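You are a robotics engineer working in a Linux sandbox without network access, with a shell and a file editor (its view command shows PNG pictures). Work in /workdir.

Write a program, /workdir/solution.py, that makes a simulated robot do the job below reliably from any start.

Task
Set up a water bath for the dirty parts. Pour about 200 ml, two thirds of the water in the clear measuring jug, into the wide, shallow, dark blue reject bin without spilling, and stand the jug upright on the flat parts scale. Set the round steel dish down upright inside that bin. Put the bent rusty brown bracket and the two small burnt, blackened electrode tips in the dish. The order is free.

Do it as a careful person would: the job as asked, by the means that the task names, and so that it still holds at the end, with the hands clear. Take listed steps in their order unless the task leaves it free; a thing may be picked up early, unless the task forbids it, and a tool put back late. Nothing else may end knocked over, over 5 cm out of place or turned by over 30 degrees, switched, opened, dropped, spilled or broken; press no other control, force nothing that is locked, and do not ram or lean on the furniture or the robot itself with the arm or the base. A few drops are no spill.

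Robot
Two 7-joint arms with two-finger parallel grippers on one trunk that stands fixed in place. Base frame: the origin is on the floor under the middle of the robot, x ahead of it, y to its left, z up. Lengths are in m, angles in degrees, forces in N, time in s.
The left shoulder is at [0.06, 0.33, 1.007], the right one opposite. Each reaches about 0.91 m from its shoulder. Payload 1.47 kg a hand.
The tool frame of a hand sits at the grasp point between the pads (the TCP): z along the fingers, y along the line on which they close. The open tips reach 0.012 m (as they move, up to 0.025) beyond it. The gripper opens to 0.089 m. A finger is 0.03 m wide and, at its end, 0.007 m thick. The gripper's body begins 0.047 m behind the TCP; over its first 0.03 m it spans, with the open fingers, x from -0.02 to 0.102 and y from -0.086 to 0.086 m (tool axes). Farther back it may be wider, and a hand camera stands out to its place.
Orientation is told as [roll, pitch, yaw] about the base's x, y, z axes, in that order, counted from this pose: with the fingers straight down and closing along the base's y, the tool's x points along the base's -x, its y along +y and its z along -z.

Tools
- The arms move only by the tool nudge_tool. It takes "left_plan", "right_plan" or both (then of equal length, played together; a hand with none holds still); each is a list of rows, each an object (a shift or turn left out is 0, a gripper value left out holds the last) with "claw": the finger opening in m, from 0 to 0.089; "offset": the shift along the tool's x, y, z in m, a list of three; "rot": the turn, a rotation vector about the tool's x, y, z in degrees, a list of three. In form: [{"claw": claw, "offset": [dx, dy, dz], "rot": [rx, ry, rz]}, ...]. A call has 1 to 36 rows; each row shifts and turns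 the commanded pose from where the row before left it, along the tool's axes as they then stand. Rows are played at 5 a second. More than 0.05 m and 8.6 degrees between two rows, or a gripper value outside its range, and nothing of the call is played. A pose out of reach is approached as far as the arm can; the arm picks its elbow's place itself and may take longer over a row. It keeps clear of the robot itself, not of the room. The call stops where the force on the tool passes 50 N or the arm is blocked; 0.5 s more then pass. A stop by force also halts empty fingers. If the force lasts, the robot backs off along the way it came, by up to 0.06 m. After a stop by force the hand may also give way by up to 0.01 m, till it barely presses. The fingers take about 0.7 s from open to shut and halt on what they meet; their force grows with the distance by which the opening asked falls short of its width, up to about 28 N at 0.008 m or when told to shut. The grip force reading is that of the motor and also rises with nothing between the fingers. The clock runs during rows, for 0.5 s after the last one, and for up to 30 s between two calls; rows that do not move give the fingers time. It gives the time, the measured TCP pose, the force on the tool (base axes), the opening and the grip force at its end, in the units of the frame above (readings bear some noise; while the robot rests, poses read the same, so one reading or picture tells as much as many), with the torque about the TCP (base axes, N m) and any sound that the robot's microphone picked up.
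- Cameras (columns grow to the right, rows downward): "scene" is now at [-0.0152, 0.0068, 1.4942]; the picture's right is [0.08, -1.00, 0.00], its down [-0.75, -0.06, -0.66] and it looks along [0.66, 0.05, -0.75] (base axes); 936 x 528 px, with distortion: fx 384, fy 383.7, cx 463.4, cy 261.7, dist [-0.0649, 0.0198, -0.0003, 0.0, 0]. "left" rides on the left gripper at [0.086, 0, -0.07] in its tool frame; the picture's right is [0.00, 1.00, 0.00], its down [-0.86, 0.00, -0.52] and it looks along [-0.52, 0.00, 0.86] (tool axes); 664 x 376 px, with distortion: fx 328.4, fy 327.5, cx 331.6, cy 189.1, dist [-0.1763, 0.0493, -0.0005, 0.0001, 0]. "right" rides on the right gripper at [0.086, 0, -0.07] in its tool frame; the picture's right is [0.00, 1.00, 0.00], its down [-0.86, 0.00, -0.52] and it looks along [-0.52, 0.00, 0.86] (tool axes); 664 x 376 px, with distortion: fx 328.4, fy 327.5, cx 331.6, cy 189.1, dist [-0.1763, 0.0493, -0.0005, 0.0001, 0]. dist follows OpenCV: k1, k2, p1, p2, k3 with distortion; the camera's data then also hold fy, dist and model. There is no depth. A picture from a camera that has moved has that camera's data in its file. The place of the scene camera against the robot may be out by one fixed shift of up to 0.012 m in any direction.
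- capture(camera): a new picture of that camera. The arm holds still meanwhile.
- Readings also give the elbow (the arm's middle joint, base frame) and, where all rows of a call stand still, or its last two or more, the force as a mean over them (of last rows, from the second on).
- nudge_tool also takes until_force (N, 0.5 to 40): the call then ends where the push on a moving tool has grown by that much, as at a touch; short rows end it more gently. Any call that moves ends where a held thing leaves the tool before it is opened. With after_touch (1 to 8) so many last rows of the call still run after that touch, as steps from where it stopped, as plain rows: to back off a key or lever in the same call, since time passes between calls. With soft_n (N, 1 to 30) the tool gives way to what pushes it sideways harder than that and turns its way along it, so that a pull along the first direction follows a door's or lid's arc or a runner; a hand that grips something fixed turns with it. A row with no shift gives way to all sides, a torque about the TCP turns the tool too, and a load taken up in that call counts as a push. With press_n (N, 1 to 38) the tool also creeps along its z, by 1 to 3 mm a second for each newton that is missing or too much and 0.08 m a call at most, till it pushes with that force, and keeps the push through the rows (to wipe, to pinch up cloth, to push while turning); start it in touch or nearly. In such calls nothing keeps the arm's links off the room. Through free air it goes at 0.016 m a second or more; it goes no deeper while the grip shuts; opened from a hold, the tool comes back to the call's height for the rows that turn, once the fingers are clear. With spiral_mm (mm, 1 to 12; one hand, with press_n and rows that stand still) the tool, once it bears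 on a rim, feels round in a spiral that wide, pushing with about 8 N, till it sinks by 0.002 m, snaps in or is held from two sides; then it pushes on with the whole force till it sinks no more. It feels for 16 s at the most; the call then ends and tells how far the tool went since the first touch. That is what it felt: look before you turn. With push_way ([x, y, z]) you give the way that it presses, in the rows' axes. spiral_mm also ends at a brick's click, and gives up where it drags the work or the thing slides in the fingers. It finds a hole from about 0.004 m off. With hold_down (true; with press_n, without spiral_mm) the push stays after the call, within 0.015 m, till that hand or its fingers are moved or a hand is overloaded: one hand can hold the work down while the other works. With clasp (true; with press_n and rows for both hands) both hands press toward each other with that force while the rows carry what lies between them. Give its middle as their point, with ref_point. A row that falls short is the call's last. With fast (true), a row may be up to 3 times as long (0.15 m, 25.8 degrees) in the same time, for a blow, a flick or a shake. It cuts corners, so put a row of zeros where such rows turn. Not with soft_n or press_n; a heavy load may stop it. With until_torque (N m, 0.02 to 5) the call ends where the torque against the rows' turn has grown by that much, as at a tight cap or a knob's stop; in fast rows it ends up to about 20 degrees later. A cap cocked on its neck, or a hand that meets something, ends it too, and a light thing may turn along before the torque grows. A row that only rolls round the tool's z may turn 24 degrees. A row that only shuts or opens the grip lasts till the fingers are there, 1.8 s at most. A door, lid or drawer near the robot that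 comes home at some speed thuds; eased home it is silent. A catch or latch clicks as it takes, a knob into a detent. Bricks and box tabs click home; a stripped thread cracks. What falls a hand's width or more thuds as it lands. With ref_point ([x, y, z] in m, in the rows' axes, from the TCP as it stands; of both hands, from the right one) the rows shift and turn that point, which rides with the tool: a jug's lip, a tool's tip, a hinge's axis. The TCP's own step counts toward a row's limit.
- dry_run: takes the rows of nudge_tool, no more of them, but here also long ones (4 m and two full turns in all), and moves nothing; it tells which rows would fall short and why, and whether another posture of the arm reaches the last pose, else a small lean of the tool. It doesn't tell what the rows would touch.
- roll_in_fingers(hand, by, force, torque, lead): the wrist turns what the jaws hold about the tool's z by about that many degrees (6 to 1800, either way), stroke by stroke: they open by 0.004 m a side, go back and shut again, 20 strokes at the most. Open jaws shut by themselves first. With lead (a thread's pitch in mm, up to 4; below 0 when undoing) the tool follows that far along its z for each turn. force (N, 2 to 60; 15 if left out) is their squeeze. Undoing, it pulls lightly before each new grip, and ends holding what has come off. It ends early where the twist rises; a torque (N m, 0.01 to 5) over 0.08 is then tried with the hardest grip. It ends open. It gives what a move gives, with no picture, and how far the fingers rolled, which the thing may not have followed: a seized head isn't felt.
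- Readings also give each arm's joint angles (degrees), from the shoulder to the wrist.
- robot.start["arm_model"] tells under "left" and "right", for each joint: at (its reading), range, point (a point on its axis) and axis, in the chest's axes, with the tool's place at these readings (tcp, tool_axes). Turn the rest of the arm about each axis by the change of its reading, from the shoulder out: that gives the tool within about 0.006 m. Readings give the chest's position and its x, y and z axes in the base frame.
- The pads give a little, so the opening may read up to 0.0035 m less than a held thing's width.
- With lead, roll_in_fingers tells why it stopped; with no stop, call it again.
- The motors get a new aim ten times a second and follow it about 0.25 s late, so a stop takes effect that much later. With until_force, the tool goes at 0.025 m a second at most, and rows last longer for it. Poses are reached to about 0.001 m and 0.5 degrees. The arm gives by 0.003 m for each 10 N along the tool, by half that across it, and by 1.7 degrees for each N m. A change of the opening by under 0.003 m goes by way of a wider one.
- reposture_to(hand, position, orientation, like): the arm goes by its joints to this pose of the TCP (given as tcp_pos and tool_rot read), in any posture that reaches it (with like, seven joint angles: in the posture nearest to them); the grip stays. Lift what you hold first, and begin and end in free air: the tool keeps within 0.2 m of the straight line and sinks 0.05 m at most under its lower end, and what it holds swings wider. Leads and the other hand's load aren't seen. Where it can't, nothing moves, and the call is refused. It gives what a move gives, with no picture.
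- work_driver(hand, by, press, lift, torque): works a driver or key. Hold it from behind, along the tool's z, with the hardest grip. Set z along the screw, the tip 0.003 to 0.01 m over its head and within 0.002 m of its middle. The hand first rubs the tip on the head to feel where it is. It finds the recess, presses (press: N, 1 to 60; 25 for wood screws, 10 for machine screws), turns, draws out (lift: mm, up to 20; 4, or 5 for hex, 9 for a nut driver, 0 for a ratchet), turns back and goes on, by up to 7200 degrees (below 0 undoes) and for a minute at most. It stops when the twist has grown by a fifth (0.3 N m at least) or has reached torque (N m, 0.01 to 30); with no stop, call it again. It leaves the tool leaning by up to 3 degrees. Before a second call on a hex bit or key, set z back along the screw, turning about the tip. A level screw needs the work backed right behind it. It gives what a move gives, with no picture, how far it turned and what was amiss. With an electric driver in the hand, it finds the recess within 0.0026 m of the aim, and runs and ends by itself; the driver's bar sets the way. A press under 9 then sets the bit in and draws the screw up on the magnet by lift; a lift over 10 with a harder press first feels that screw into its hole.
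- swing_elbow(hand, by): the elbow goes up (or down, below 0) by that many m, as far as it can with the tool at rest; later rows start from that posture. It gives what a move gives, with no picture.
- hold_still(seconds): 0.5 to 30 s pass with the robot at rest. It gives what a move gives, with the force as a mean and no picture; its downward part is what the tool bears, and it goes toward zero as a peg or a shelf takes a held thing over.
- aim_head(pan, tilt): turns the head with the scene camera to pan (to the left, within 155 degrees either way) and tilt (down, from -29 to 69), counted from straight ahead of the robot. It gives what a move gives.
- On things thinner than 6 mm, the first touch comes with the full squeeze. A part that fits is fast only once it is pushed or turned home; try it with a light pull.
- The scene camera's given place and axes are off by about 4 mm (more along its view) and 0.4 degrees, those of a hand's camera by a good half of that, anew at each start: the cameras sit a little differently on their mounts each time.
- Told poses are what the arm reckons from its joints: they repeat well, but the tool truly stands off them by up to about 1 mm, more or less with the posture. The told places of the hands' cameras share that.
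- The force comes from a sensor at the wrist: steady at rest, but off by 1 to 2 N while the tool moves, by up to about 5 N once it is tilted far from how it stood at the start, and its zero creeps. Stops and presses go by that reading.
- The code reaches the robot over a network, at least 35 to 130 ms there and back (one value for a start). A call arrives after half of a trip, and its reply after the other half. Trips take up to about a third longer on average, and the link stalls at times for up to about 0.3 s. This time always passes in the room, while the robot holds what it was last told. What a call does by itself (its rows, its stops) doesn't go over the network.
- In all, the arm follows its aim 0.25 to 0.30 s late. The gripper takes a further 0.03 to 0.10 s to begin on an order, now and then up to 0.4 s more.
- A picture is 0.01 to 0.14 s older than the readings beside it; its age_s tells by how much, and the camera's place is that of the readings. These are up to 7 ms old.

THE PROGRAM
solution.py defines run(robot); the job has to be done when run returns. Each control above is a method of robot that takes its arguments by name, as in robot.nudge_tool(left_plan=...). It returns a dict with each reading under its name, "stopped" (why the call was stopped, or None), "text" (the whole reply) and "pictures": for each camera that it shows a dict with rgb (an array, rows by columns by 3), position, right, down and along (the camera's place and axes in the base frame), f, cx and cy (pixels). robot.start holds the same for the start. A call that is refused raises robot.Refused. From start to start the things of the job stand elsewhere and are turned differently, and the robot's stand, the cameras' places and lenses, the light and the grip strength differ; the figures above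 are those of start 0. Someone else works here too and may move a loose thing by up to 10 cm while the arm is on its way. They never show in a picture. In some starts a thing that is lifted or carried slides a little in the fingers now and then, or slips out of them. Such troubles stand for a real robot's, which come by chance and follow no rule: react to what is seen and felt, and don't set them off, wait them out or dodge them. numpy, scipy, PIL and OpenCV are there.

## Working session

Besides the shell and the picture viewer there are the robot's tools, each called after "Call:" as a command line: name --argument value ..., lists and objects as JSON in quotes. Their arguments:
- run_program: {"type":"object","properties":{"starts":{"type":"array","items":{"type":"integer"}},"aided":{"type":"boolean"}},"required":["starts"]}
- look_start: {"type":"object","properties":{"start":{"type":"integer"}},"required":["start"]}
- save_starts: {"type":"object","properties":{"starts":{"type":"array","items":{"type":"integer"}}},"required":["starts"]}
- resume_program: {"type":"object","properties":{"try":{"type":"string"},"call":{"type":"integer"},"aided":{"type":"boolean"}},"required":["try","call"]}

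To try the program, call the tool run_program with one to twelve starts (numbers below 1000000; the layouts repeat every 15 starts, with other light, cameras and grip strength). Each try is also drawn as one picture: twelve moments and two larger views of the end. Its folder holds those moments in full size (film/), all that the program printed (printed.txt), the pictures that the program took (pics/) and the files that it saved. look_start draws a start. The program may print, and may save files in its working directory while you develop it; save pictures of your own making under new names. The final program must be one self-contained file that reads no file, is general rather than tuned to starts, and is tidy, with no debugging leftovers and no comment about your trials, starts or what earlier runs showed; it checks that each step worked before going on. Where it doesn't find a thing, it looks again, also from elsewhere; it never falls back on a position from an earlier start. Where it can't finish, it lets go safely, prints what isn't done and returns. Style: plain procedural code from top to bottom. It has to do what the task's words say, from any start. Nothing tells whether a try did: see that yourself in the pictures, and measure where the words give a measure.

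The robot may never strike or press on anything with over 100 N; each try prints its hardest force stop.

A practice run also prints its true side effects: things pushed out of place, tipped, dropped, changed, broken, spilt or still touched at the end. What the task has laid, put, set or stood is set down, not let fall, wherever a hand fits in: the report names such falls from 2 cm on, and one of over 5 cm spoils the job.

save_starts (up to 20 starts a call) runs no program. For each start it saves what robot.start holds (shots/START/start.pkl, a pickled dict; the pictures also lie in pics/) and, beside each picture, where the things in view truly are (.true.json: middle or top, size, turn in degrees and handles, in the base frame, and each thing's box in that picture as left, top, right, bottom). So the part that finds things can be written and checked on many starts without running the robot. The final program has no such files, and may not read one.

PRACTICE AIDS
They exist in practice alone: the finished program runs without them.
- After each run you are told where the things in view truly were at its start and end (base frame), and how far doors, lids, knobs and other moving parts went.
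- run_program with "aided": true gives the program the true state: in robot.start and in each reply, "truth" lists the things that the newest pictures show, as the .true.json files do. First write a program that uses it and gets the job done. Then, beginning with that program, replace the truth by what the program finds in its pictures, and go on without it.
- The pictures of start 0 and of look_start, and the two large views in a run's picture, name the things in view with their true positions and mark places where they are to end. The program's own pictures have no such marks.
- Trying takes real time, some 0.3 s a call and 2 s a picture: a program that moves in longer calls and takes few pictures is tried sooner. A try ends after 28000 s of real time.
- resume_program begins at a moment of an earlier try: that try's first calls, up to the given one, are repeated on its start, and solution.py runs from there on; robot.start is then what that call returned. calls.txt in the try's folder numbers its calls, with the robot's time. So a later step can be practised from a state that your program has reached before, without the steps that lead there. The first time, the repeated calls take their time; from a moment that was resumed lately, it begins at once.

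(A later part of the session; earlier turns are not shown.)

Call:
run_program --starts '[115,116,117,118,119,120,121,122,123,124,125,126]'

```text
start 115: the program ran to its end; ended at 455 s after 256 calls; force stops 0; side effects: none; picture: runs/032_start115/film.png
truly, at the start (base frame, m): measuring jug middle [0.591, -0.395, 0.972], turned 151.0 degrees; blue reject bin middle [0.513, -0.141, 0.95], turned 105.0 degrees; parts scale pan top [0.542, -0.635, 0.918], turned 90.0 degrees; steel parts dish middle [0.526, 0.12, 0.921], turned -90.0 degrees; reject bin top [0.513, -0.141, 0.904], turned 105.0 degrees; bent rusty bracket middle [0.783, 0.158, 0.911], turned -27.0 degrees; burnt electrode tip middle [0.532, 0.457, 0.909], turned -69.0 degrees; burnt electrode tip middle [0.61, 0.322, 0.909], turned 44.0 degrees
truly, at the end (base frame, m): measuring jug middle [0.543, -0.651, 0.99], turned -69.0 degrees; blue reject bin middle [0.514, -0.141, 0.95], turned 105.0 degrees; parts scale pan top [0.542, -0.635, 0.918], turned 90.0 degrees; steel parts dish middle [0.54, -0.133, 0.925], turned -65.0 degrees; reject bin top [0.514, -0.141, 0.904], turned 105.0 degrees; bent rusty bracket middle [0.539, -0.115, 0.929], turned -1.0 degrees; burnt electrode tip middle [0.511, -0.166, 0.927], turned -13.0 degrees; burnt electrode tip middle [0.547, -0.169, 0.927], turned 142.0 degrees
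truly, parts that move: parts scale tare button slides from 0 (shut) to 2 (open) mm: -0 at the start, -0 to -0 on the way, -0 at the end
The water bath is set up.
clock 455.1 pictures 53 water 93

start 116: the program ran to its end; ended at 352 s after 207 calls; force stops 0; side effects: none; picture: runs/032_start116/film.png
truly, at the start (base frame, m): measuring jug middle [0.694, -0.334, 0.972], turned -79.0 degrees; blue reject bin middle [0.708, 0.007, 0.95], turned -91.0 degrees; parts scale pan top [0.624, -0.53, 0.918], turned 90.0 degrees; steel parts dish middle [0.641, 0.207, 0.921], turned -89.0 degrees; reject bin top [0.708, 0.007, 0.904], turned -91.0 degrees; bent rusty bracket middle [0.757, 0.326, 0.911], turned 91.0 degrees; burnt electrode tip middle [0.579, 0.564, 0.909], turned -159.0 degrees; burnt electrode tip middle [0.812, 0.322, 0.909], turned -169.0 degrees
truly, at the end (base frame, m): measuring jug middle [0.625, -0.543, 0.99], turned -78.0 degrees; blue reject bin middle [0.708, 0.007, 0.95], turned -91.0 degrees; parts scale pan top [0.624, -0.53, 0.918], turned 90.0 degrees; steel parts dish middle [0.731, -0.004, 0.925], turned -84.0 degrees; reject bin top [0.708, 0.007, 0.904], turned -91.0 degrees; bent rusty bracket middle [0.723, -0.002, 0.929], turned 95.0 degrees; burnt electrode tip middle [0.768, -0.02, 0.927], turned 157.0 degrees; burnt electrode tip middle [0.761, 0.019, 0.927], turned -166.0 degrees
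truly, parts that move: parts scale tare button slides from 0 (shut) to 2 (open) mm: -0 at the start, -0 to -0 on the way, -0 at the end
The water bath is set up.
clock 351.9 pictures 40 water 92

start 117: the program ran to its end; ended at 364 s after 206 calls; force stops 0; side effects: none; picture: runs/032_start117/film.png
truly, at the start (base frame, m): measuring jug middle [0.565, -0.055, 0.972], turned 2.0 degrees; blue reject bin middle [0.579, 0.231, 0.95], turned -176.0 degrees; parts scale pan top [0.642, -0.259, 0.918], turned 90.0 degrees; steel parts dish middle [0.63, 0.521, 0.921], turned 90.0 degrees; reject bin top [0.579, 0.231, 0.904], turned -176.0 degrees; bent rusty bracket middle [0.835, 0.328, 0.911], turned -95.0 degrees; burnt electrode tip middle [0.57, 0.697, 0.909], turned 150.0 degrees; burnt electrode tip middle [0.513, 0.542, 0.909], turned -65.0 degrees
truly, at the end (base frame, m): measuring jug middle [0.653, -0.271, 0.99], turned -58.0 degrees; blue reject bin middle [0.579, 0.231, 0.95], turned -176.0 degrees; parts scale pan top [0.642, -0.259, 0.918], turned 90.0 degrees; steel parts dish middle [0.583, 0.209, 0.925], turned 112.0 degrees; reject bin top [0.579, 0.231, 0.904], turned -176.0 degrees; bent rusty bracket middle [0.57, 0.206, 0.929], turned -72.0 degrees; burnt electrode tip middle [0.605, 0.235, 0.927], turned 127.0 degrees; burnt electrode tip middle [0.614, 0.199, 0.927], turned -74.0 degrees
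truly, parts that move: parts scale tare button slides from 0 (shut) to 2 (open) mm: -0 at the start, -0 to -0 on the way, -0 at the end
The water bath is set up.
clock 364.4 pictures 40 water 90

start 118: the program ran to its end; ended at 470 s after 266 calls; force stops 0; side effects: none; picture: runs/032_start118/film.png
truly, at the start (base frame, m): measuring jug middle [0.574, -0.364, 0.972], turned 170.0 degrees; blue reject bin middle [0.539, -0.072, 0.95], turned 0.0 degrees; parts scale pan top [0.542, -0.541, 0.918], turned 90.0 degrees; steel parts dish middle [0.618, 0.412, 0.921], turned 29.0 degrees; reject bin top [0.539, -0.072, 0.904], turned 0.0 degrees; bent rusty bracket middle [0.824, 0.083, 0.911], turned 88.0 degrees; burnt electrode tip middle [0.466, 0.564, 0.909], turned 32.0 degrees; burnt electrode tip middle [0.56, 0.58, 0.909], turned -22.0 degrees
truly, at the end (base frame, m): measuring jug middle [0.542, -0.554, 0.99], turned -91.0 degrees; blue reject bin middle [0.539, -0.072, 0.95], turned 0.0 degrees; parts scale pan top [0.542, -0.541, 0.918], turned 90.0 degrees; steel parts dish middle [0.533, -0.124, 0.925], turned -45.0 degrees; reject bin top [0.539, -0.072, 0.904], turned 0.0 degrees; bent rusty bracket middle [0.525, -0.115, 0.929], turned 24.0 degrees; burnt electrode tip middle [0.528, -0.165, 0.927], turned -55.0 degrees; burnt electrode tip middle [0.573, -0.146, 0.927], turned 63.0 degrees
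truly, parts that move: parts scale tare button slides from 0 (shut) to 2 (open) mm: -0 at the start, -0 to -0 on the way, -0 at the end
Trouble: the fingers got no hold of the bracket.
Trouble: the left hand was stopped in row 9 (left hand): the held thing left the tool; the commanded pose is now the measured one.
The water bath is set up.
clock 469.7 pictures 51 water 101

start 119: the program ran to its end; ended at 377 s after 203 calls; force stops 0; side effects: none; picture: runs/032_start119/film.png
truly, at the start (base frame, m): measuring jug middle [0.575, -0.119, 0.972], turned -180.0 degrees; blue reject bin middle [0.568, 0.16, 0.95], turned -158.0 degrees; parts scale pan top [0.592, -0.318, 0.918], turned 90.0 degrees; steel parts dish middle [0.502, 0.467, 0.921], turned -73.0 degrees; reject bin top [0.568, 0.16, 0.904], turned -158.0 degrees; bent rusty bracket middle [0.754, 0.462, 0.911], turned 50.0 degrees; burnt electrode tip middle [0.704, 0.56, 0.909], turned -23.0 degrees; burnt electrode tip middle [0.636, 0.685, 0.909], turned -19.0 degrees
truly, at the end (base frame, m): measuring jug middle [0.594, -0.332, 0.99], turned -73.0 degrees; blue reject bin middle [0.568, 0.16, 0.95], turned -158.0 degrees; parts scale pan top [0.592, -0.318, 0.918], turned 90.0 degrees; steel parts dish middle [0.558, 0.184, 0.925], turned -132.0 degrees; reject bin top [0.568, 0.16, 0.904], turned -158.0 degrees; bent rusty bracket middle [0.552, 0.197, 0.929], turned 7.0 degrees; burnt electrode tip middle [0.582, 0.162, 0.927], turned -110.0 degrees; burnt electrode tip middle [0.547, 0.151, 0.927], turned -140.0 degrees
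truly, parts that move: parts scale tare button slides from 0 (shut) to 2 (open) mm: -0 at the start, -0 to -0 on the way, -0 at the end
The water bath is set up.
clock 376.6 pictures 39 water 92

start 120: the program ran to its end; ended at 348 s after 202 calls; force stops 0; side effects: none; picture: runs/032_start120/film.png
truly, at the start (base frame, m): measuring jug middle [0.67, -0.281, 0.972], turned 46.0 degrees; blue reject bin middle [0.659, -0.05, 0.95], turned -90.0 degrees; parts scale pan top [0.642, -0.5, 0.918], turned 90.0 degrees; steel parts dish middle [0.749, 0.303, 0.921], turned -133.0 degrees; reject bin top [0.659, -0.05, 0.904], turned -90.0 degrees; bent rusty bracket middle [0.569, 0.41, 0.911], turned 8.0 degrees; burnt electrode tip middle [0.747, 0.446, 0.909], turned 48.0 degrees; burnt electrode tip middle [0.724, 0.506, 0.909], turned -165.0 degrees
truly, at the end (base frame, m): measuring jug middle [0.643, -0.518, 0.99], turned -75.0 degrees; blue reject bin middle [0.659, -0.05, 0.95], turned -89.0 degrees; parts scale pan top [0.642, -0.5, 0.918], turned 90.0 degrees; steel parts dish middle [0.685, -0.055, 0.925], turned 144.0 degrees; reject bin top [0.659, -0.05, 0.904], turned -89.0 degrees; bent rusty bracket middle [0.7, -0.055, 0.929], turned -77.0 degrees; burnt electrode tip middle [0.655, -0.085, 0.927], turned -98.0 degrees; burnt electrode tip middle [0.652, -0.041, 0.927], turned 170.0 degrees
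truly, parts that move: parts scale tare button slides from 0 (shut) to 2 (open) mm: -0 at the start, -0 to -0 on the way, -0 at the end
The water bath is set up.
clock 347.5 pictures 39 water 90

start 121: the program ran to its end; ended at 340 s after 184 calls; force stops 0; side effects: none; picture: runs/032_start121/film.png
truly, at the start (base frame, m): measuring jug middle [0.68, 0.274, 0.972], turned -122.0 degrees; blue reject bin middle [0.426, 0.493, 0.95], turned -24.0 degrees; parts scale pan top [0.783, 0.124, 0.918], turned 135.0 degrees; steel parts dish middle [0.223, 0.668, 0.921], turned 135.0 degrees; reject bin top [0.426, 0.493, 0.904], turned -24.0 degrees; bent rusty bracket middle [0.266, 0.967, 0.911], turned -10.0 degrees; burnt electrode tip middle [0.132, 0.814, 0.909], turned 32.0 degrees
truly, at the end (base frame, m): measuring jug middle [0.787, 0.106, 0.99], turned -71.0 degrees; blue reject bin middle [0.426, 0.493, 0.95], turned -24.0 degrees; parts scale pan top [0.783, 0.124, 0.918], turned 135.0 degrees; steel parts dish middle [0.412, 0.464, 0.925], turned 131.0 degrees; reject bin top [0.426, 0.493, 0.904], turned -24.0 degrees; bent rusty bracket middle [0.406, 0.447, 0.929], turned -16.0 degrees; burnt electrode tip middle [0.44, 0.478, 0.927], turned -156.0 degrees; burnt electrode tip middle [0.402, 0.495, 0.927], turned 42.0 degrees
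truly, parts that move: parts scale tare button slides from 0 (shut) to 2 (open) mm: -0 at the start, -0 to -0 on the way, -0 at the end
The water bath is set up.
clock 340.1 pictures 39 water 95

start 122: the program ran to its end; ended at 450 s after 257 calls; force stops 0; side effects: none; picture: runs/032_start122/film.png
truly, at the start (base frame, m): measuring jug middle [0.58, -0.247, 0.972], turned 168.0 degrees; blue reject bin middle [0.671, 0.101, 0.95], turned 110.0 degrees; parts scale pan top [0.642, -0.43, 0.918], turned 90.0 degrees; steel parts dish middle [0.63, 0.35, 0.921], turned 90.0 degrees; reject bin top [0.671, 0.101, 0.904], turned 110.0 degrees; bent rusty bracket middle [0.817, 0.386, 0.911], turned 47.0 degrees; burnt electrode tip middle [0.702, 0.45, 0.909], turned 10.0 degrees; burnt electrode tip middle [0.641, 0.666, 0.909], turned 142.0 degrees
truly, at the end (base frame, m): measuring jug middle [0.646, -0.439, 0.99], turned -59.0 degrees; blue reject bin middle [0.671, 0.101, 0.95], turned 110.0 degrees; parts scale pan top [0.642, -0.43, 0.918], turned 90.0 degrees; steel parts dish middle [0.726, 0.11, 0.925], turned 42.0 degrees; reject bin top [0.671, 0.101, 0.904], turned 110.0 degrees; bent rusty bracket middle [0.726, 0.124, 0.929], turned 0.0 degrees; burnt electrode tip middle [0.723, 0.075, 0.927], turned 8.0 degrees; burnt electrode tip middle [0.745, 0.08, 0.926], turned 153.0 degrees
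truly, parts that move: parts scale tare button slides from 0 (shut) to 2 (open) mm: -0 at the start, -0 to -0 on the way, -0 at the end
Trouble: the left hand was stopped in row 15 (left hand): the held thing left the tool; the commanded pose is now the measured one.
Trouble: the fingers got no hold of the first tip.
The water bath is set up.
clock 449.9 pictures 49 water 93

start 123: the program ran to its end; ended at 357 s after 201 calls; force stops 0; side effects: none; picture: runs/032_start123/film.png
truly, at the start (base frame, m): measuring jug middle [0.561, -0.34, 0.972], turned -1.0 degrees; blue reject bin middle [0.641, -0.109, 0.95], turned -108.0 degrees; parts scale pan top [0.642, -0.561, 0.918], turned 90.0 degrees; steel parts dish middle [0.609, 0.22, 0.921], turned -106.0 degrees; reject bin top [0.641, -0.109, 0.904], turned -108.0 degrees; bent rusty bracket middle [0.829, 0.16, 0.911], turned -174.0 degrees; burnt electrode tip middle [0.749, 0.42, 0.909], turned 81.0 degrees; burnt electrode tip middle [0.55, 0.581, 0.909], turned 43.0 degrees
truly, at the end (base frame, m): measuring jug middle [0.639, -0.57, 0.99], turned -91.0 degrees; blue reject bin middle [0.641, -0.109, 0.95], turned -108.0 degrees; steel parts dish middle [0.666, -0.121, 0.925], turned 149.0 degrees; reject bin top [0.641, -0.109, 0.904], turned -108.0 degrees; bent rusty bracket middle [0.679, -0.127, 0.929], turned 78.0 degrees; burnt electrode tip middle [0.633, -0.135, 0.927], turned -98.0 degrees; burnt electrode tip middle [0.638, -0.101, 0.927], turned -4.0 degrees
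truly, parts that move: parts scale tare button slides from 0 (shut) to 2 (open) mm: -0 at the start, -0 to -0 on the way, -0 at the end
The water bath is set up.
clock 357.2 pictures 39 water 90

start 124: the program ran to its end; ended at 415 s after 252 calls; force stops 0; side effects: none; picture: runs/032_start124/film.png
truly, at the start (base frame, m): measuring jug middle [0.662, -0.104, 0.972], turned 15.0 degrees; blue reject bin middle [0.692, 0.218, 0.95], turned 89.0 degrees; parts scale pan top [0.692, -0.328, 0.918], turned 90.0 degrees; steel parts dish middle [0.613, 0.465, 0.921], turned 3.0 degrees; reject bin top [0.692, 0.218, 0.904], turned 89.0 degrees; bent rusty bracket middle [0.796, 0.459, 0.911], turned -153.0 degrees; burnt electrode tip middle [0.642, 0.581, 0.909], turned -107.0 degrees; burnt electrode tip middle [0.611, 0.762, 0.909], turned 160.0 degrees
truly, at the end (base frame, m): measuring jug middle [0.703, -0.341, 0.99], turned -69.0 degrees; blue reject bin middle [0.692, 0.218, 0.95], turned 89.0 degrees; parts scale pan top [0.692, -0.328, 0.918], turned 90.0 degrees; steel parts dish middle [0.716, 0.227, 0.925], turned 56.0 degrees; reject bin top [0.692, 0.218, 0.904], turned 89.0 degrees; bent rusty bracket middle [0.734, 0.221, 0.929], turned -104.0 degrees; burnt electrode tip middle [0.689, 0.216, 0.927], turned 6.0 degrees; burnt electrode tip middle [0.696, 0.256, 0.927], turned -137.0 degrees
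truly, parts that move: parts scale tare button slides from 0 (shut) to 2 (open) mm: -0 at the start, -0 to -0 on the way, -0 at the end
Trouble: the bin seems to have been moved.
The water bath is set up.
clock 415.1 pictures 51 water 93

start 125: the program ran to its end; ended at 360 s after 202 calls; force stops 0; side effects: none; picture: runs/032_start125/film.png
truly, at the start (base frame, m): measuring jug middle [0.503, -0.261, 0.972], turned -179.0 degrees; blue reject bin middle [0.59, 0.012, 0.95], turned -96.0 degrees; parts scale pan top [0.554, -0.43, 0.918], turned 90.0 degrees; steel parts dish middle [0.614, 0.355, 0.921], turned -76.0 degrees; reject bin top [0.59, 0.012, 0.904], turned -96.0 degrees; bent rusty bracket middle [0.818, 0.421, 0.911], turned 64.0 degrees; burnt electrode tip middle [0.444, 0.364, 0.909], turned 70.0 degrees; burnt electrode tip middle [0.462, 0.671, 0.909], turned -9.0 degrees
truly, at the end (base frame, m): measuring jug middle [0.555, -0.444, 0.99], turned -80.0 degrees; blue reject bin middle [0.59, 0.012, 0.95], turned -96.0 degrees; parts scale pan top [0.554, -0.43, 0.918], turned 90.0 degrees; steel parts dish middle [0.614, 0.009, 0.925], turned 152.0 degrees; reject bin top [0.59, 0.012, 0.904], turned -96.0 degrees; bent rusty bracket middle [0.626, 0.019, 0.929], turned -70.0 degrees; burnt electrode tip middle [0.594, -0.017, 0.927], turned -91.0 degrees; burnt electrode tip middle [0.583, 0.018, 0.927], turned 145.0 degrees
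truly, parts that move: parts scale tare button slides from 0 (shut) to 2 (open) mm: -0 at the start, -0 to -0 on the way, -0 at the end
The water bath is set up.
clock 360.3 pictures 39 water 90

start 126: the program ran to its end; ended at 357 s after 205 calls; force stops 0; side effects: none; picture: runs/032_start126/film.png
truly, at the start (base frame, m): measuring jug middle [0.652, -0.186, 0.972], turned 39.0 degrees; blue reject bin middle [0.671, 0.101, 0.95], turned -4.0 degrees; parts scale pan top [0.692, -0.402, 0.918], turned 90.0 degrees; steel parts dish middle [0.673, 0.409, 0.921], turned -22.0 degrees; reject bin top [0.671, 0.101, 0.904], turned -4.0 degrees; bent rusty bracket middle [0.875, 0.327, 0.911], turned -176.0 degrees; burnt electrode tip middle [0.563, 0.717, 0.909], turned -161.0 degrees
truly, at the end (base frame, m): measuring jug middle [0.698, -0.417, 0.99], turned -64.0 degrees; blue reject bin middle [0.671, 0.101, 0.95], turned -4.0 degrees; parts scale pan top [0.692, -0.402, 0.918], turned 90.0 degrees; steel parts dish middle [0.682, 0.15, 0.925], turned 44.0 degrees; reject bin top [0.671, 0.101, 0.904], turned -4.0 degrees; bent rusty bracket middle [0.672, 0.154, 0.929], turned -115.0 degrees; burnt electrode tip middle [0.721, 0.159, 0.927], turned -156.0 degrees; burnt electrode tip middle [0.706, 0.122, 0.927], turned 131.0 degrees
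truly, parts that move: parts scale tare button slides from 0 (shut) to 2 (open) mm: -0 at the start, -0 to -0 on the way, -0 at the end
The water bath is set up.
clock 356.8 pictures 40 water 93
```

```bash
cd /workdir/dev && cat build.sh && ./build.sh && wc -l /workdir/solution.py && awk 'length>120' /workdir/solution.py | head; ls /workdir/runs | tail -30
```

```text
#!/bin/bash
cd /workdir/dev
if [ "$1" = debug ]; then cat p0_head.py p1_arm.py p2_see.py p3_find.py p4_job.py p9_debug.py > ../solution.py
else cat p0_head.py p1_arm.py p2_see.py p3_find.py p4_job.py > ../solution.py; fi
cd ..; python -c "import solution" && python -m pyflakes solution.py 2>/dev/null; wc -l solution.py
1535 solution.py
1535 /workdir/solution.py
026_start14
026_start18
026_start4
026_start7
026_start9
027_start12
027_start14
027_start3
027_start8
028_start10
028_start11
028_start12
028_start23
028_start4
028_start8
029_start8
030_start12
031_start12
032_start115
032_start116
032_start117
032_start118
032_start119
032_start120
032_start121
032_start122
032_start123
032_start124
032_start125
032_start126
```

```bash
cd /workdir && sed -n 1,420p solution.py
```

```text
"""Sets up a water bath for the dirty parts.

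One hand takes the jug by its rim, pours two thirds of the water into the bin and stands the jug
on the scale. Then the bracket and the two tips are laid in the dish, and the dish is set into the
bin. Things are found by fitting their shapes to the camera pictures, and are looked at again
before each grasp and before anything is set down.

Poses are 4 x 4 matrices in the base frame, lengths are in metres and angles in degrees. The place
of a thing on the bench is (x, y, yaw).
"""
from itertools import chain, product, takewhile
from types import SimpleNamespace

import cv2
import numpy as np
from PIL import Image, ImageDraw, ImageFont
from scipy.ndimage import center_of_mass, maximum_filter
from scipy.spatial.transform import Rotation

HANDS = ("left", "right")
BENCH = 0.9
CLUTTER_HEIGHT = 0.2
TRAVEL_HEIGHT = BENCH + 0.28
HOVER = 0.065
REACH = 0.95
OPEN = 0.089
TRIES = 5
REGRIP_COST = 2.5

# The bin's x is its long axis, the jug's x points to its handle, the scale's x to its display.
BIN_BASE, BIN_HEIGHT, BIN_FLOOR = (0.149, 0.089), 0.1, 0.004
JUG_FOOT, JUG_RIM, JUG_HEIGHT, JUG_LIP = 0.05, 0.06, 0.145, 0.07
DISH_FOOT, DISH_RIM, DISH_HEIGHT, DISH_FLOOR = 0.058, 0.074, 0.042, 0.014
SCALE_HALF, SCALE_HEIGHT = (0.11, 0.085), 0.018
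SCALE_PAN, SCALE_DISPLAY, SCALE_BUTTON = (-0.018, 0, 0), (0.087, 0, 0), (0.087, 0.056, 0)
PART_SIZE = {"bracket": (0.09, 0.044, 0.022), "tip": (0.018, 0.018, 0.018)}
BRACKET_HAT = 0.048
# The corners of the bracket's profile, as (x, z) from its middle.
BRACKET_PROFILE = (-0.045, -0.006), (-0.026, -0.01), (-0.021, 0.011), (0.021, 0.011), (0.026, -0.01), (0.045, -0.006)
# How far from the dish's middle a part may be to count as in it.
IN_DISH = {"bracket": 0.03, "tip": 0.06}
JUG_GRAMS, FULL_ML, LEFT_ML, SPARE_ML = 160, 300, 100, 16

# As the jug tips, its lip comes in over the bin's wall: the tilts, and at each how far out and how high the lip is.
# The jug keeps all its water up to the brim tilt, and a third of it at the pouring tilt.
BRIM_TILT, POUR_TILT = 52, 73.5
TIPPING = (0, 30, BRIM_TILT, POUR_TILT), (0.095, 0.055, 0, 0), (0.17, 0.175, 0.175, 0.145)
# The lip's places in the bin's frame; their yaw points out through the nearest wall.
POUR_SPOTS = [(x, 0.045 * side, 90 * side) for x in (-0.08, -0.04, 0, 0.04, 0.08) for side in (-1, 1)]
POUR_SPOTS += [(0.105, 0, 0), (-0.105, 0, 180)]
# Things are carried low, so that they do not fall far if they slip: the heights to choose from.
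CARRY_HEIGHTS = 0.025, 0.044, 0.062, 0.085, 0.11, 0.135, 0.165
DISH_CARRY = BIN_HEIGHT + 0.04
JUG_OPENING, DISH_OPENING = 0.036, 0.03

KINDS = {"bin": "bin", "scale": "scale", "jug": "jug", "dish": "dish",
         "bracket": "bracket", "first tip": "tip", "second tip": "tip"}
PARTS = ("bracket", "first tip", "second tip")

# The height of the point looked at, the camera's distance and its slant, for a close view of each kind.
CLOSE_VIEW = {"bin": (0.06, 0.36, 10), "scale": (0.02, 0.33, 10), "jug": (0.07, 0.28, 30),
              "dish": (0.03, 0.28, 10), "bracket": (0.01, 0.28, 25), "tip": (0.01, 0.28, 35)}
# How far the fingers open to let go of each kind.
RELEASE = {"jug": 0.03, "dish": 0.016, "bracket": 0.01, "tip": 0.008}


class Trouble(Exception):
    """A step did not work out, but may if it is tried again."""


class Missing(Trouble):
    """A thing was not found, though it was looked for everywhere."""


# ---------------------------------------------------------------- poses

def shift(x=0.0, y=0.0, z=0.0):
    pose = np.eye(4)
    pose[:3, 3] = x, y, z
    return pose


def turn(axis, angle):
    pose = np.eye(4)
    pose[:3, :3] = cv2.Rodrigues(np.eye(3)["xyz".index(axis)] * np.radians(angle))[0]
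    return pose


def standing(place, height=0.0):
    """The pose of a thing that stands at this place, so high above the bench."""
    return shift(place[0], place[1], BENCH + height) @ turn("z", place[2])


def place_of(pose):
    return np.array([pose[0, 3], pose[1, 3], bearing(pose[:3, 0])])


def pointing(lean):
    """A hand that points down, leant so that the fingers point towards its camera's side (+x)."""
    return turn("y", -lean) @ turn("x", 180)


def apply(pose, points):
    return np.asarray(points) @ pose[:3, :3].T + pose[:3, 3]


def bearing(vector):
    return np.degrees(np.arctan2(vector[1], vector[0]))


def heading(angle):
    return np.array([np.cos(np.radians(angle)), np.sin(np.radians(angle))])


def wrap(angle, period=360):
    return (angle + period / 2) % period - period / 2


def apart(a, b):
    return float(np.hypot(a[0] - b[0], a[1] - b[1]))


def turn_between(a, b):
    """The rotation vector (degrees, in the axes of a) that turns pose a into pose b."""
    return Rotation.from_matrix(a[:3, :3].T @ b[:3, :3]).as_rotvec(degrees=True)


def unlike(a, b):
    """How far two poses are apart, with 10 degrees counted as 0.01 m."""
    return np.linalg.norm(a[:3, 3] - b[:3, 3]) + np.linalg.norm(turn_between(a, b)) / 1000


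def swept(start, goal, yaw):
    """Poses that lead straight from start to goal. They turn by yaw about the upright, and lean by what is left."""
    way, lean = goal[:3, 3] - start[:3, 3], np.radians(turn_between(turn("z", yaw) @ start, goal))
    count, poses = int(max(abs(yaw) / 15, np.linalg.norm(way) / 0.03)) + 1, []
    for share in np.arange(1, count + 1) / count:
        poses.append(shift(*(start[:3, 3] + share * way)))
        poses[-1][:3, :3] = (turn("z", share * yaw) @ start)[:3, :3] @ cv2.Rodrigues(share * lean)[0]
    return poses


def block(xs, ys, zs, step):
    """Points that fill the box between these bounds."""
    axes = [np.linspace(low, high, int(np.ceil((high - low) / step)) + 1) for low, high in (xs, ys, zs)]
    return np.stack(np.meshgrid(*axes), -1).reshape(-1, 3)


def ring(radius, height, count=48):
    angles = np.linspace(0, 2 * np.pi, count, endpoint=False)
    return np.column_stack([radius * np.cos(angles), radius * np.sin(angles), np.full(count, height)])


# ---------------------------------------------------------------- the arms

def tool_pose(bot, hand):
    pose = shift(*bot.now[hand + "_tcp_pos"])
    pose[:3, :3] = Rotation.from_euler("xyz", bot.now[hand + "_tool_rot"], degrees=True).as_matrix()
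    return pose @ turn("y", 180)


def joints(bot, hand):
    return np.array(bot.now[hand + "_joint angles"], float)


def finger_gap(bot, hand):
    return bot.now[hand + "_finger_gap"]


def arm_of(start, hand):
    arm = SimpleNamespace(**{name: np.array(value, float) for name, value in start["arm_model"][hand].items()})
    arm.point += start["chest position"]
    arm.tcp += start["chest position"]
    arm.shoulder = arm.point[0]
    return arm


def forward(arm, angles):
    """The tool's pose, the joints' places and the joints' axes at these joint angles."""
    rotation, offset = np.eye(3), np.zeros(3)
    points, axes = np.empty((7, 3)), np.empty((7, 3))
    for k, change in enumerate(np.radians(angles - arm.at)):
        points[k], axes[k] = rotation @ arm.point[k] + offset, rotation @ arm.axis[k]
        rotation = rotation @ cv2.Rodrigues(arm.axis[k] * change)[0]
        offset = points[k] - rotation @ arm.point[k]
    pose = shift(*(rotation @ arm.tcp + offset))
    pose[:3, :3] = rotation @ arm.tool_axes.T
    return pose, points, axes


def backbone(arm, angles):
    """The corners of the arm's middle line, from the shoulder to the gripper's body."""
    pose, points, axes = forward(arm, angles)
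    upper, lower = (points[k] + axes[k] * (axes[k] @ (points[3] - points[k])) for k in (2, 4))
    return np.array([points[0], upper, points[3], lower, points[5], points[6], apply(pose, [0, 0, -0.15])])


def plain_posture(arm, pose):
    """A first guess at the joint angles for a pose: elbow up and the arm in an upright plane."""
    angles = np.array([arm.axis[0, 2] * bearing(apply(pose, [0, 0, -0.25]) - arm.shoulder), 0, 0, 90, 0, 90, 0])
    guess, _, axes = forward(arm, angles)
    rest = guess[:3, :3].T @ pose[:3, :3]
    roll = bearing([rest[0, 0] + rest[1, 1], rest[1, 0] - rest[0, 1]])
    angles[6] = np.clip(roll * np.sign(axes[6] @ guess[:3, 2]), -165, 165)
    return angles


def inverse(arm, pose, angles=None):
    """Joint angles near the given ones that reach the pose, or None."""
    angles = plain_posture(arm, pose) if angles is None else angles
    for _ in range(25):
        now, points, axes = forward(arm, angles)
        error = np.r_[pose[:3, 3] - now[:3, 3], 0.3 * cv2.Rodrigues(pose[:3, :3] @ now[:3, :3].T)[0].ravel()]
        if np.linalg.norm(error) < 0.001:
            return angles
        jacobian = np.vstack([np.cross(axes, now[:3, 3] - points).T, 0.3 * axes.T])
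        step = np.degrees(jacobian.T @ np.linalg.solve(jacobian @ jacobian.T + 3e-4 * np.eye(6), error))
        angles = np.clip(angles + step * min(1, 25 / np.abs(step).max()), arm.range[:, 0] + 3, arm.range[:, 1] - 3)
        angles[3] = max(angles[3], 28)
    return None


def strain(arm, angles):
    """Grows as the arm nears a joint's limit, full stretch, a full fold or a straight wrist."""
    margin = np.minimum(angles - arm.range[:, 0], arm.range[:, 1] - angles)
    excess = np.r_[(30 - margin) / 20, (58 - angles[3]) / 16, (angles[3] - 145) / 12, (25 - angles[5]) / 25,
                   (np.abs(angles[[2, 4]]) - (45, 100)) / 40]
    return float(np.sum(np.maximum(excess, 0) ** 2))


def stretch(arm, pose):
    """A quick measure of how far the arm has to stretch for a pose; it is 4 at its full length."""
    to_shoulder = arm.shoulder - apply(pose, [0, 0, -0.247])
    along = to_shoulder @ pose[:3, 2]
    across = np.sqrt(to_shoulder @ to_shoulder - along ** 2)
    return (max(0, np.hypot(along, across - 0.076) - 0.6) / 0.024) ** 2


def follow(bot, hand, poses, angles=None):
    """Runs through poses in thought. Gives the last joint angles and the worst strain on the way."""
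    arm, worst = bot.arms[hand], 0.0
    for pose in poses:
        angles = inverse(arm, pose, angles)
        if angles is None:
            return None, np.inf
        forearm = np.linspace(*backbone(arm, angles)[3:5], 8)
        worst = max(worst, strain(arm, angles) + max(0, 0.08 - clearance(obstacles(bot), forearm)) * 150)
    return angles, worst


def move(bot, hand, poses, speed=0.2, spin=40, gap=None, touch=None):
    """Takes the tool through the poses. Gives False if a touch or anything else stopped it."""
    now, rows = tool_pose(bot, hand), []
    for pose in poses:
        way, rotation = pose[:3, 3] - now[:3, 3], turn_between(now, pose)
        count = int(5 * max(np.linalg.norm(way) / speed, np.linalg.norm(rotation) / spin)) + 1
        for k in range(count):
            axes = now[:3, :3] @ cv2.Rodrigues(np.radians(rotation) * k / count)[0]
            rows.append({"offset": (axes.T @ way / count).tolist(), "rot": (rotation / count).tolist()})
        now = pose
    if gap is not None:
        rows[0]["claw"] = gap
    guard = {"until_force": touch} if touch else {}
    for first in range(0, len(rows), 36):
        bot.now = bot.robot.nudge_tool(**{hand + "_plan": rows[first:first + 36]}, **guard)
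        if bot.now["stopped"]:
            poses = poses[:np.argmin([unlike(pose, tool_pose(bot, hand)) for pose in poses])]
            break
    if bot.load:
        bot.load.trail += poses
    return not bot.now["stopped"]


def move_freely(bot, hand, poses, **options):
    """A move that has to arrive without meeting anything."""
    if not move(bot, hand, poses, **options):
        raise Trouble(f"the {hand} hand was {bot.now['stopped']}")
    if unlike(tool_pose(bot, hand), poses[-1]) > 0.015:
        raise Trouble(f"the {hand} hand fell short of its aim")


def set_fingers(bot, hand, gap):
    bot.now = bot.robot.nudge_tool(**{hand + "_plan": [{"claw": gap}]})


def lifted(bot, hand, pose, height):
    """The pose raised straight up at first, then also drawn in so that it stays within reach."""
    out = pose[:2, 3] - bot.arms[hand].shoulder[:2]
    distance = np.linalg.norm(out)
    pull = max(0, height - 0.07) * np.clip((distance - 0.5) * 4, 0, 0.8)
    return shift(*(-out / distance * pull), height) @ pose


def raised(bot, hand, pose, level):
    """The empty hand's pose lifted to a level, and leant outwards as far as it takes to keep it in easy reach."""
    arm, high = bot.arms[hand], lifted(bot, hand, pose, max(0, level - pose[2, 3]))
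    facing = turn("z", bearing(high[:2, 3] - arm.shoulder[:2]))
    for lean in range(0, 41, 5):
        high[:3, :3] = (facing @ turn("y", -lean) @ facing.T @ pose)[:3, :3]
        if stretch(arm, high) < stretch(arm, pose) + 0.5:
            break
    return high


def descent(bot, hand, pose):
    """The empty hand's way down to a pose: at the height of travel, over the clutter, just above it and there."""
    top = BENCH + CLUTTER_HEIGHT
    return [raised(bot, hand, pose, level) for level in (TRAVEL_HEIGHT, top, min(top, pose[2, 3] + 0.05))] + [pose]


def swing(bot, hand, pose, angles, halvings=3):
    """Takes the arm by its joints to a pose in free air. A way that dips or is refused is gone in halves."""
    middle = (joints(bot, hand) + angles) / 2
    halfway = forward(bot.arms[hand], middle)[0]
    dip = max(0, min(tool_pose(bot, hand)[2, 3], pose[2, 3]) - halfway[2, 3])
    if dip < 0.025 or not halvings:
        orientation = Rotation.from_matrix((pose @ turn("y", 180))[:3, :3]).as_euler("xyz", degrees=True)
        try:
            bot.now = bot.robot.reposture_to(hand=hand, position=pose[:3, 3].tolist(),
                                             orientation=orientation.tolist(), like=angles.tolist())
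            return
        except bot.robot.Refused:
            pass
    halfway = shift(z=dip) @ halfway
    middle = inverse(bot.arms[hand], halfway, middle)
    if middle is None or not halvings:
        raise Trouble(f"the {hand} arm finds no way")
    swing(bot, hand, halfway, middle, halvings - 1)
    swing(bot, hand, pose, angles, halvings - 1)


def travel(bot, hand, pose, gap):
    """Takes the empty hand to a pose from above, with the arm in its plain posture. Low down it feels its way."""
    high, low, *rest = descent(bot, hand, pose)
    angles = inverse(bot.arms[hand], high)
    if angles is None:
        raise Trouble(f"the {hand} arm does not reach there")
    if tool_pose(bot, hand)[2, 3] < TRAVEL_HEIGHT - 0.01:
        move(bot, hand, descent(bot, hand, tool_pose(bot, hand))[-2::-1])
    swing(bot, hand, high, angles)
    move_freely(bot, hand, [low], speed=0.15, gap=gap)
    if low[2, 3] > pose[2, 3]:
        move_freely(bot, hand, rest, touch=8)


def parking_pose(bot, hand):
    """The arm is folded away to its own side, out of the head camera's view of the bench."""
    shoulder = bot.arms[hand].shoulder
    facing = 95 * np.sign(shoulder[1])
    return standing((*(shoulder[:2] + 0.3 * heading(facing)), facing), 0.4) @ pointing(0)


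def is_parked(bot, hand):
    return unlike(tool_pose(bot, hand), parking_pose(bot, hand)) < 0.03


def park(bot, hand):
    if not is_parked(bot, hand):
        travel(bot, hand, parking_pose(bot, hand), OPEN)


def take_hand(bot, *places):
    """Picks the hand that is nearest to all these places and parks the other one."""
    near, far = sorted(HANDS, key=lambda hand: max(apart(place, bot.arms[hand].shoulder) for place in places))
    park(bot, far)
    return near


# ---------------------------------------------------------------- room for the hand

def finger_reach(gap):
    """How far the finger tips stand out beyond the TCP at this opening."""
    return np.sqrt(0.055 ** 2 - ((gap - 0.018) / 2) ** 2) - 0.0296


def finger_points(gap):
    """Points of one finger, in the tool frame."""
    tip, half = finger_reach(gap), gap / 2
    return np.vstack([block((-0.015, 0.015), (half, half + 0.007), (tip - 0.012, tip), 0.0075),
                      block((-0.015, 0.015), (half, half + 0.012), (tip - 0.04, tip - 0.019), 0.012),
                      block((-0.015, 0.015), (half, half + 0.022), (tip - 0.058, tip - 0.046), 0.015),
                      block((-0.015, 0.015), (half + 0.02, half + 0.042), (tip - 0.1, tip - 0.072), 0.015)])


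def hand_points(gap):
    """Points of both fingers, the gripper's body and its camera, in the tool frame."""
    return np.vstack([finger_points(gap), finger_points(gap) * (1, -1, 1),
                      block((-0.02, 0.02), (-0.04, 0.04), (-0.05, -0.05), 0.014),
                      block((-0.038, 0.038), (-0.05, 0.05), (-0.13, -0.08), 0.025),
                      block((0.066, 0.102), (-0.018, 0.018), (-0.085, -0.05), 0.018)])


def outline(kind):
    """Points of a thing that is carried, in its own frame."""
    if kind == "jug":
        wall = [ring(JUG_FOOT + (JUG_RIM - JUG_FOOT) * share, JUG_HEIGHT * share, 16) for share in np.linspace(0, 1, 7)]
        return np.vstack([*wall, ring(JUG_FOOT / 2, 0, 6), block((0.1, 0.1), (-0.012, 0.012), (0.035, 0.13), 0.025)])
    length, width, height = PART_SIZE[kind]
    if kind == "tip":
        return np.vstack([ring(width / 2, 0, 8), ring(width / 2, height, 8), [(0, 0, 0), (0, 0, height / 2)]])
    return np.vstack([block((-length / 2, length / 2), (-width / 2, width / 2), (0, 0), 0.011),
                      block((-BRACKET_HAT / 2, BRACKET_HAT / 2), (-width / 2, width / 2), (height, height), 0.011)])


def obstacles(bot, *but):
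    """The known things, without the named ones and without what the hand carries."""
    carried = [bot.load.name] if bot.load else []
    return [thing for name, thing in bot.things.items() if name not in (*but, *carried) and thing.on not in carried]


def clearance(things, points):
    """The least distance from a set of points (or from each set) to the things; below zero inside one."""
    least = np.ones(points.shape[:-2])
    for thing in things:
        x, y, z = np.moveaxis(apply(np.linalg.inv(standing(thing.place, thing.height)), points), -1, 0)
        if thing.kind == "bin":
            beyond = np.maximum(np.abs(x) - BIN_BASE[0], np.abs(y) - BIN_BASE[1])
            distance = np.maximum(np.abs(beyond - 0.013) - 0.013, z - BIN_HEIGHT)
        elif thing.kind == "dish":
            wall = DISH_FOOT + (DISH_RIM - DISH_FOOT) * np.minimum(z / DISH_HEIGHT, 1)
```

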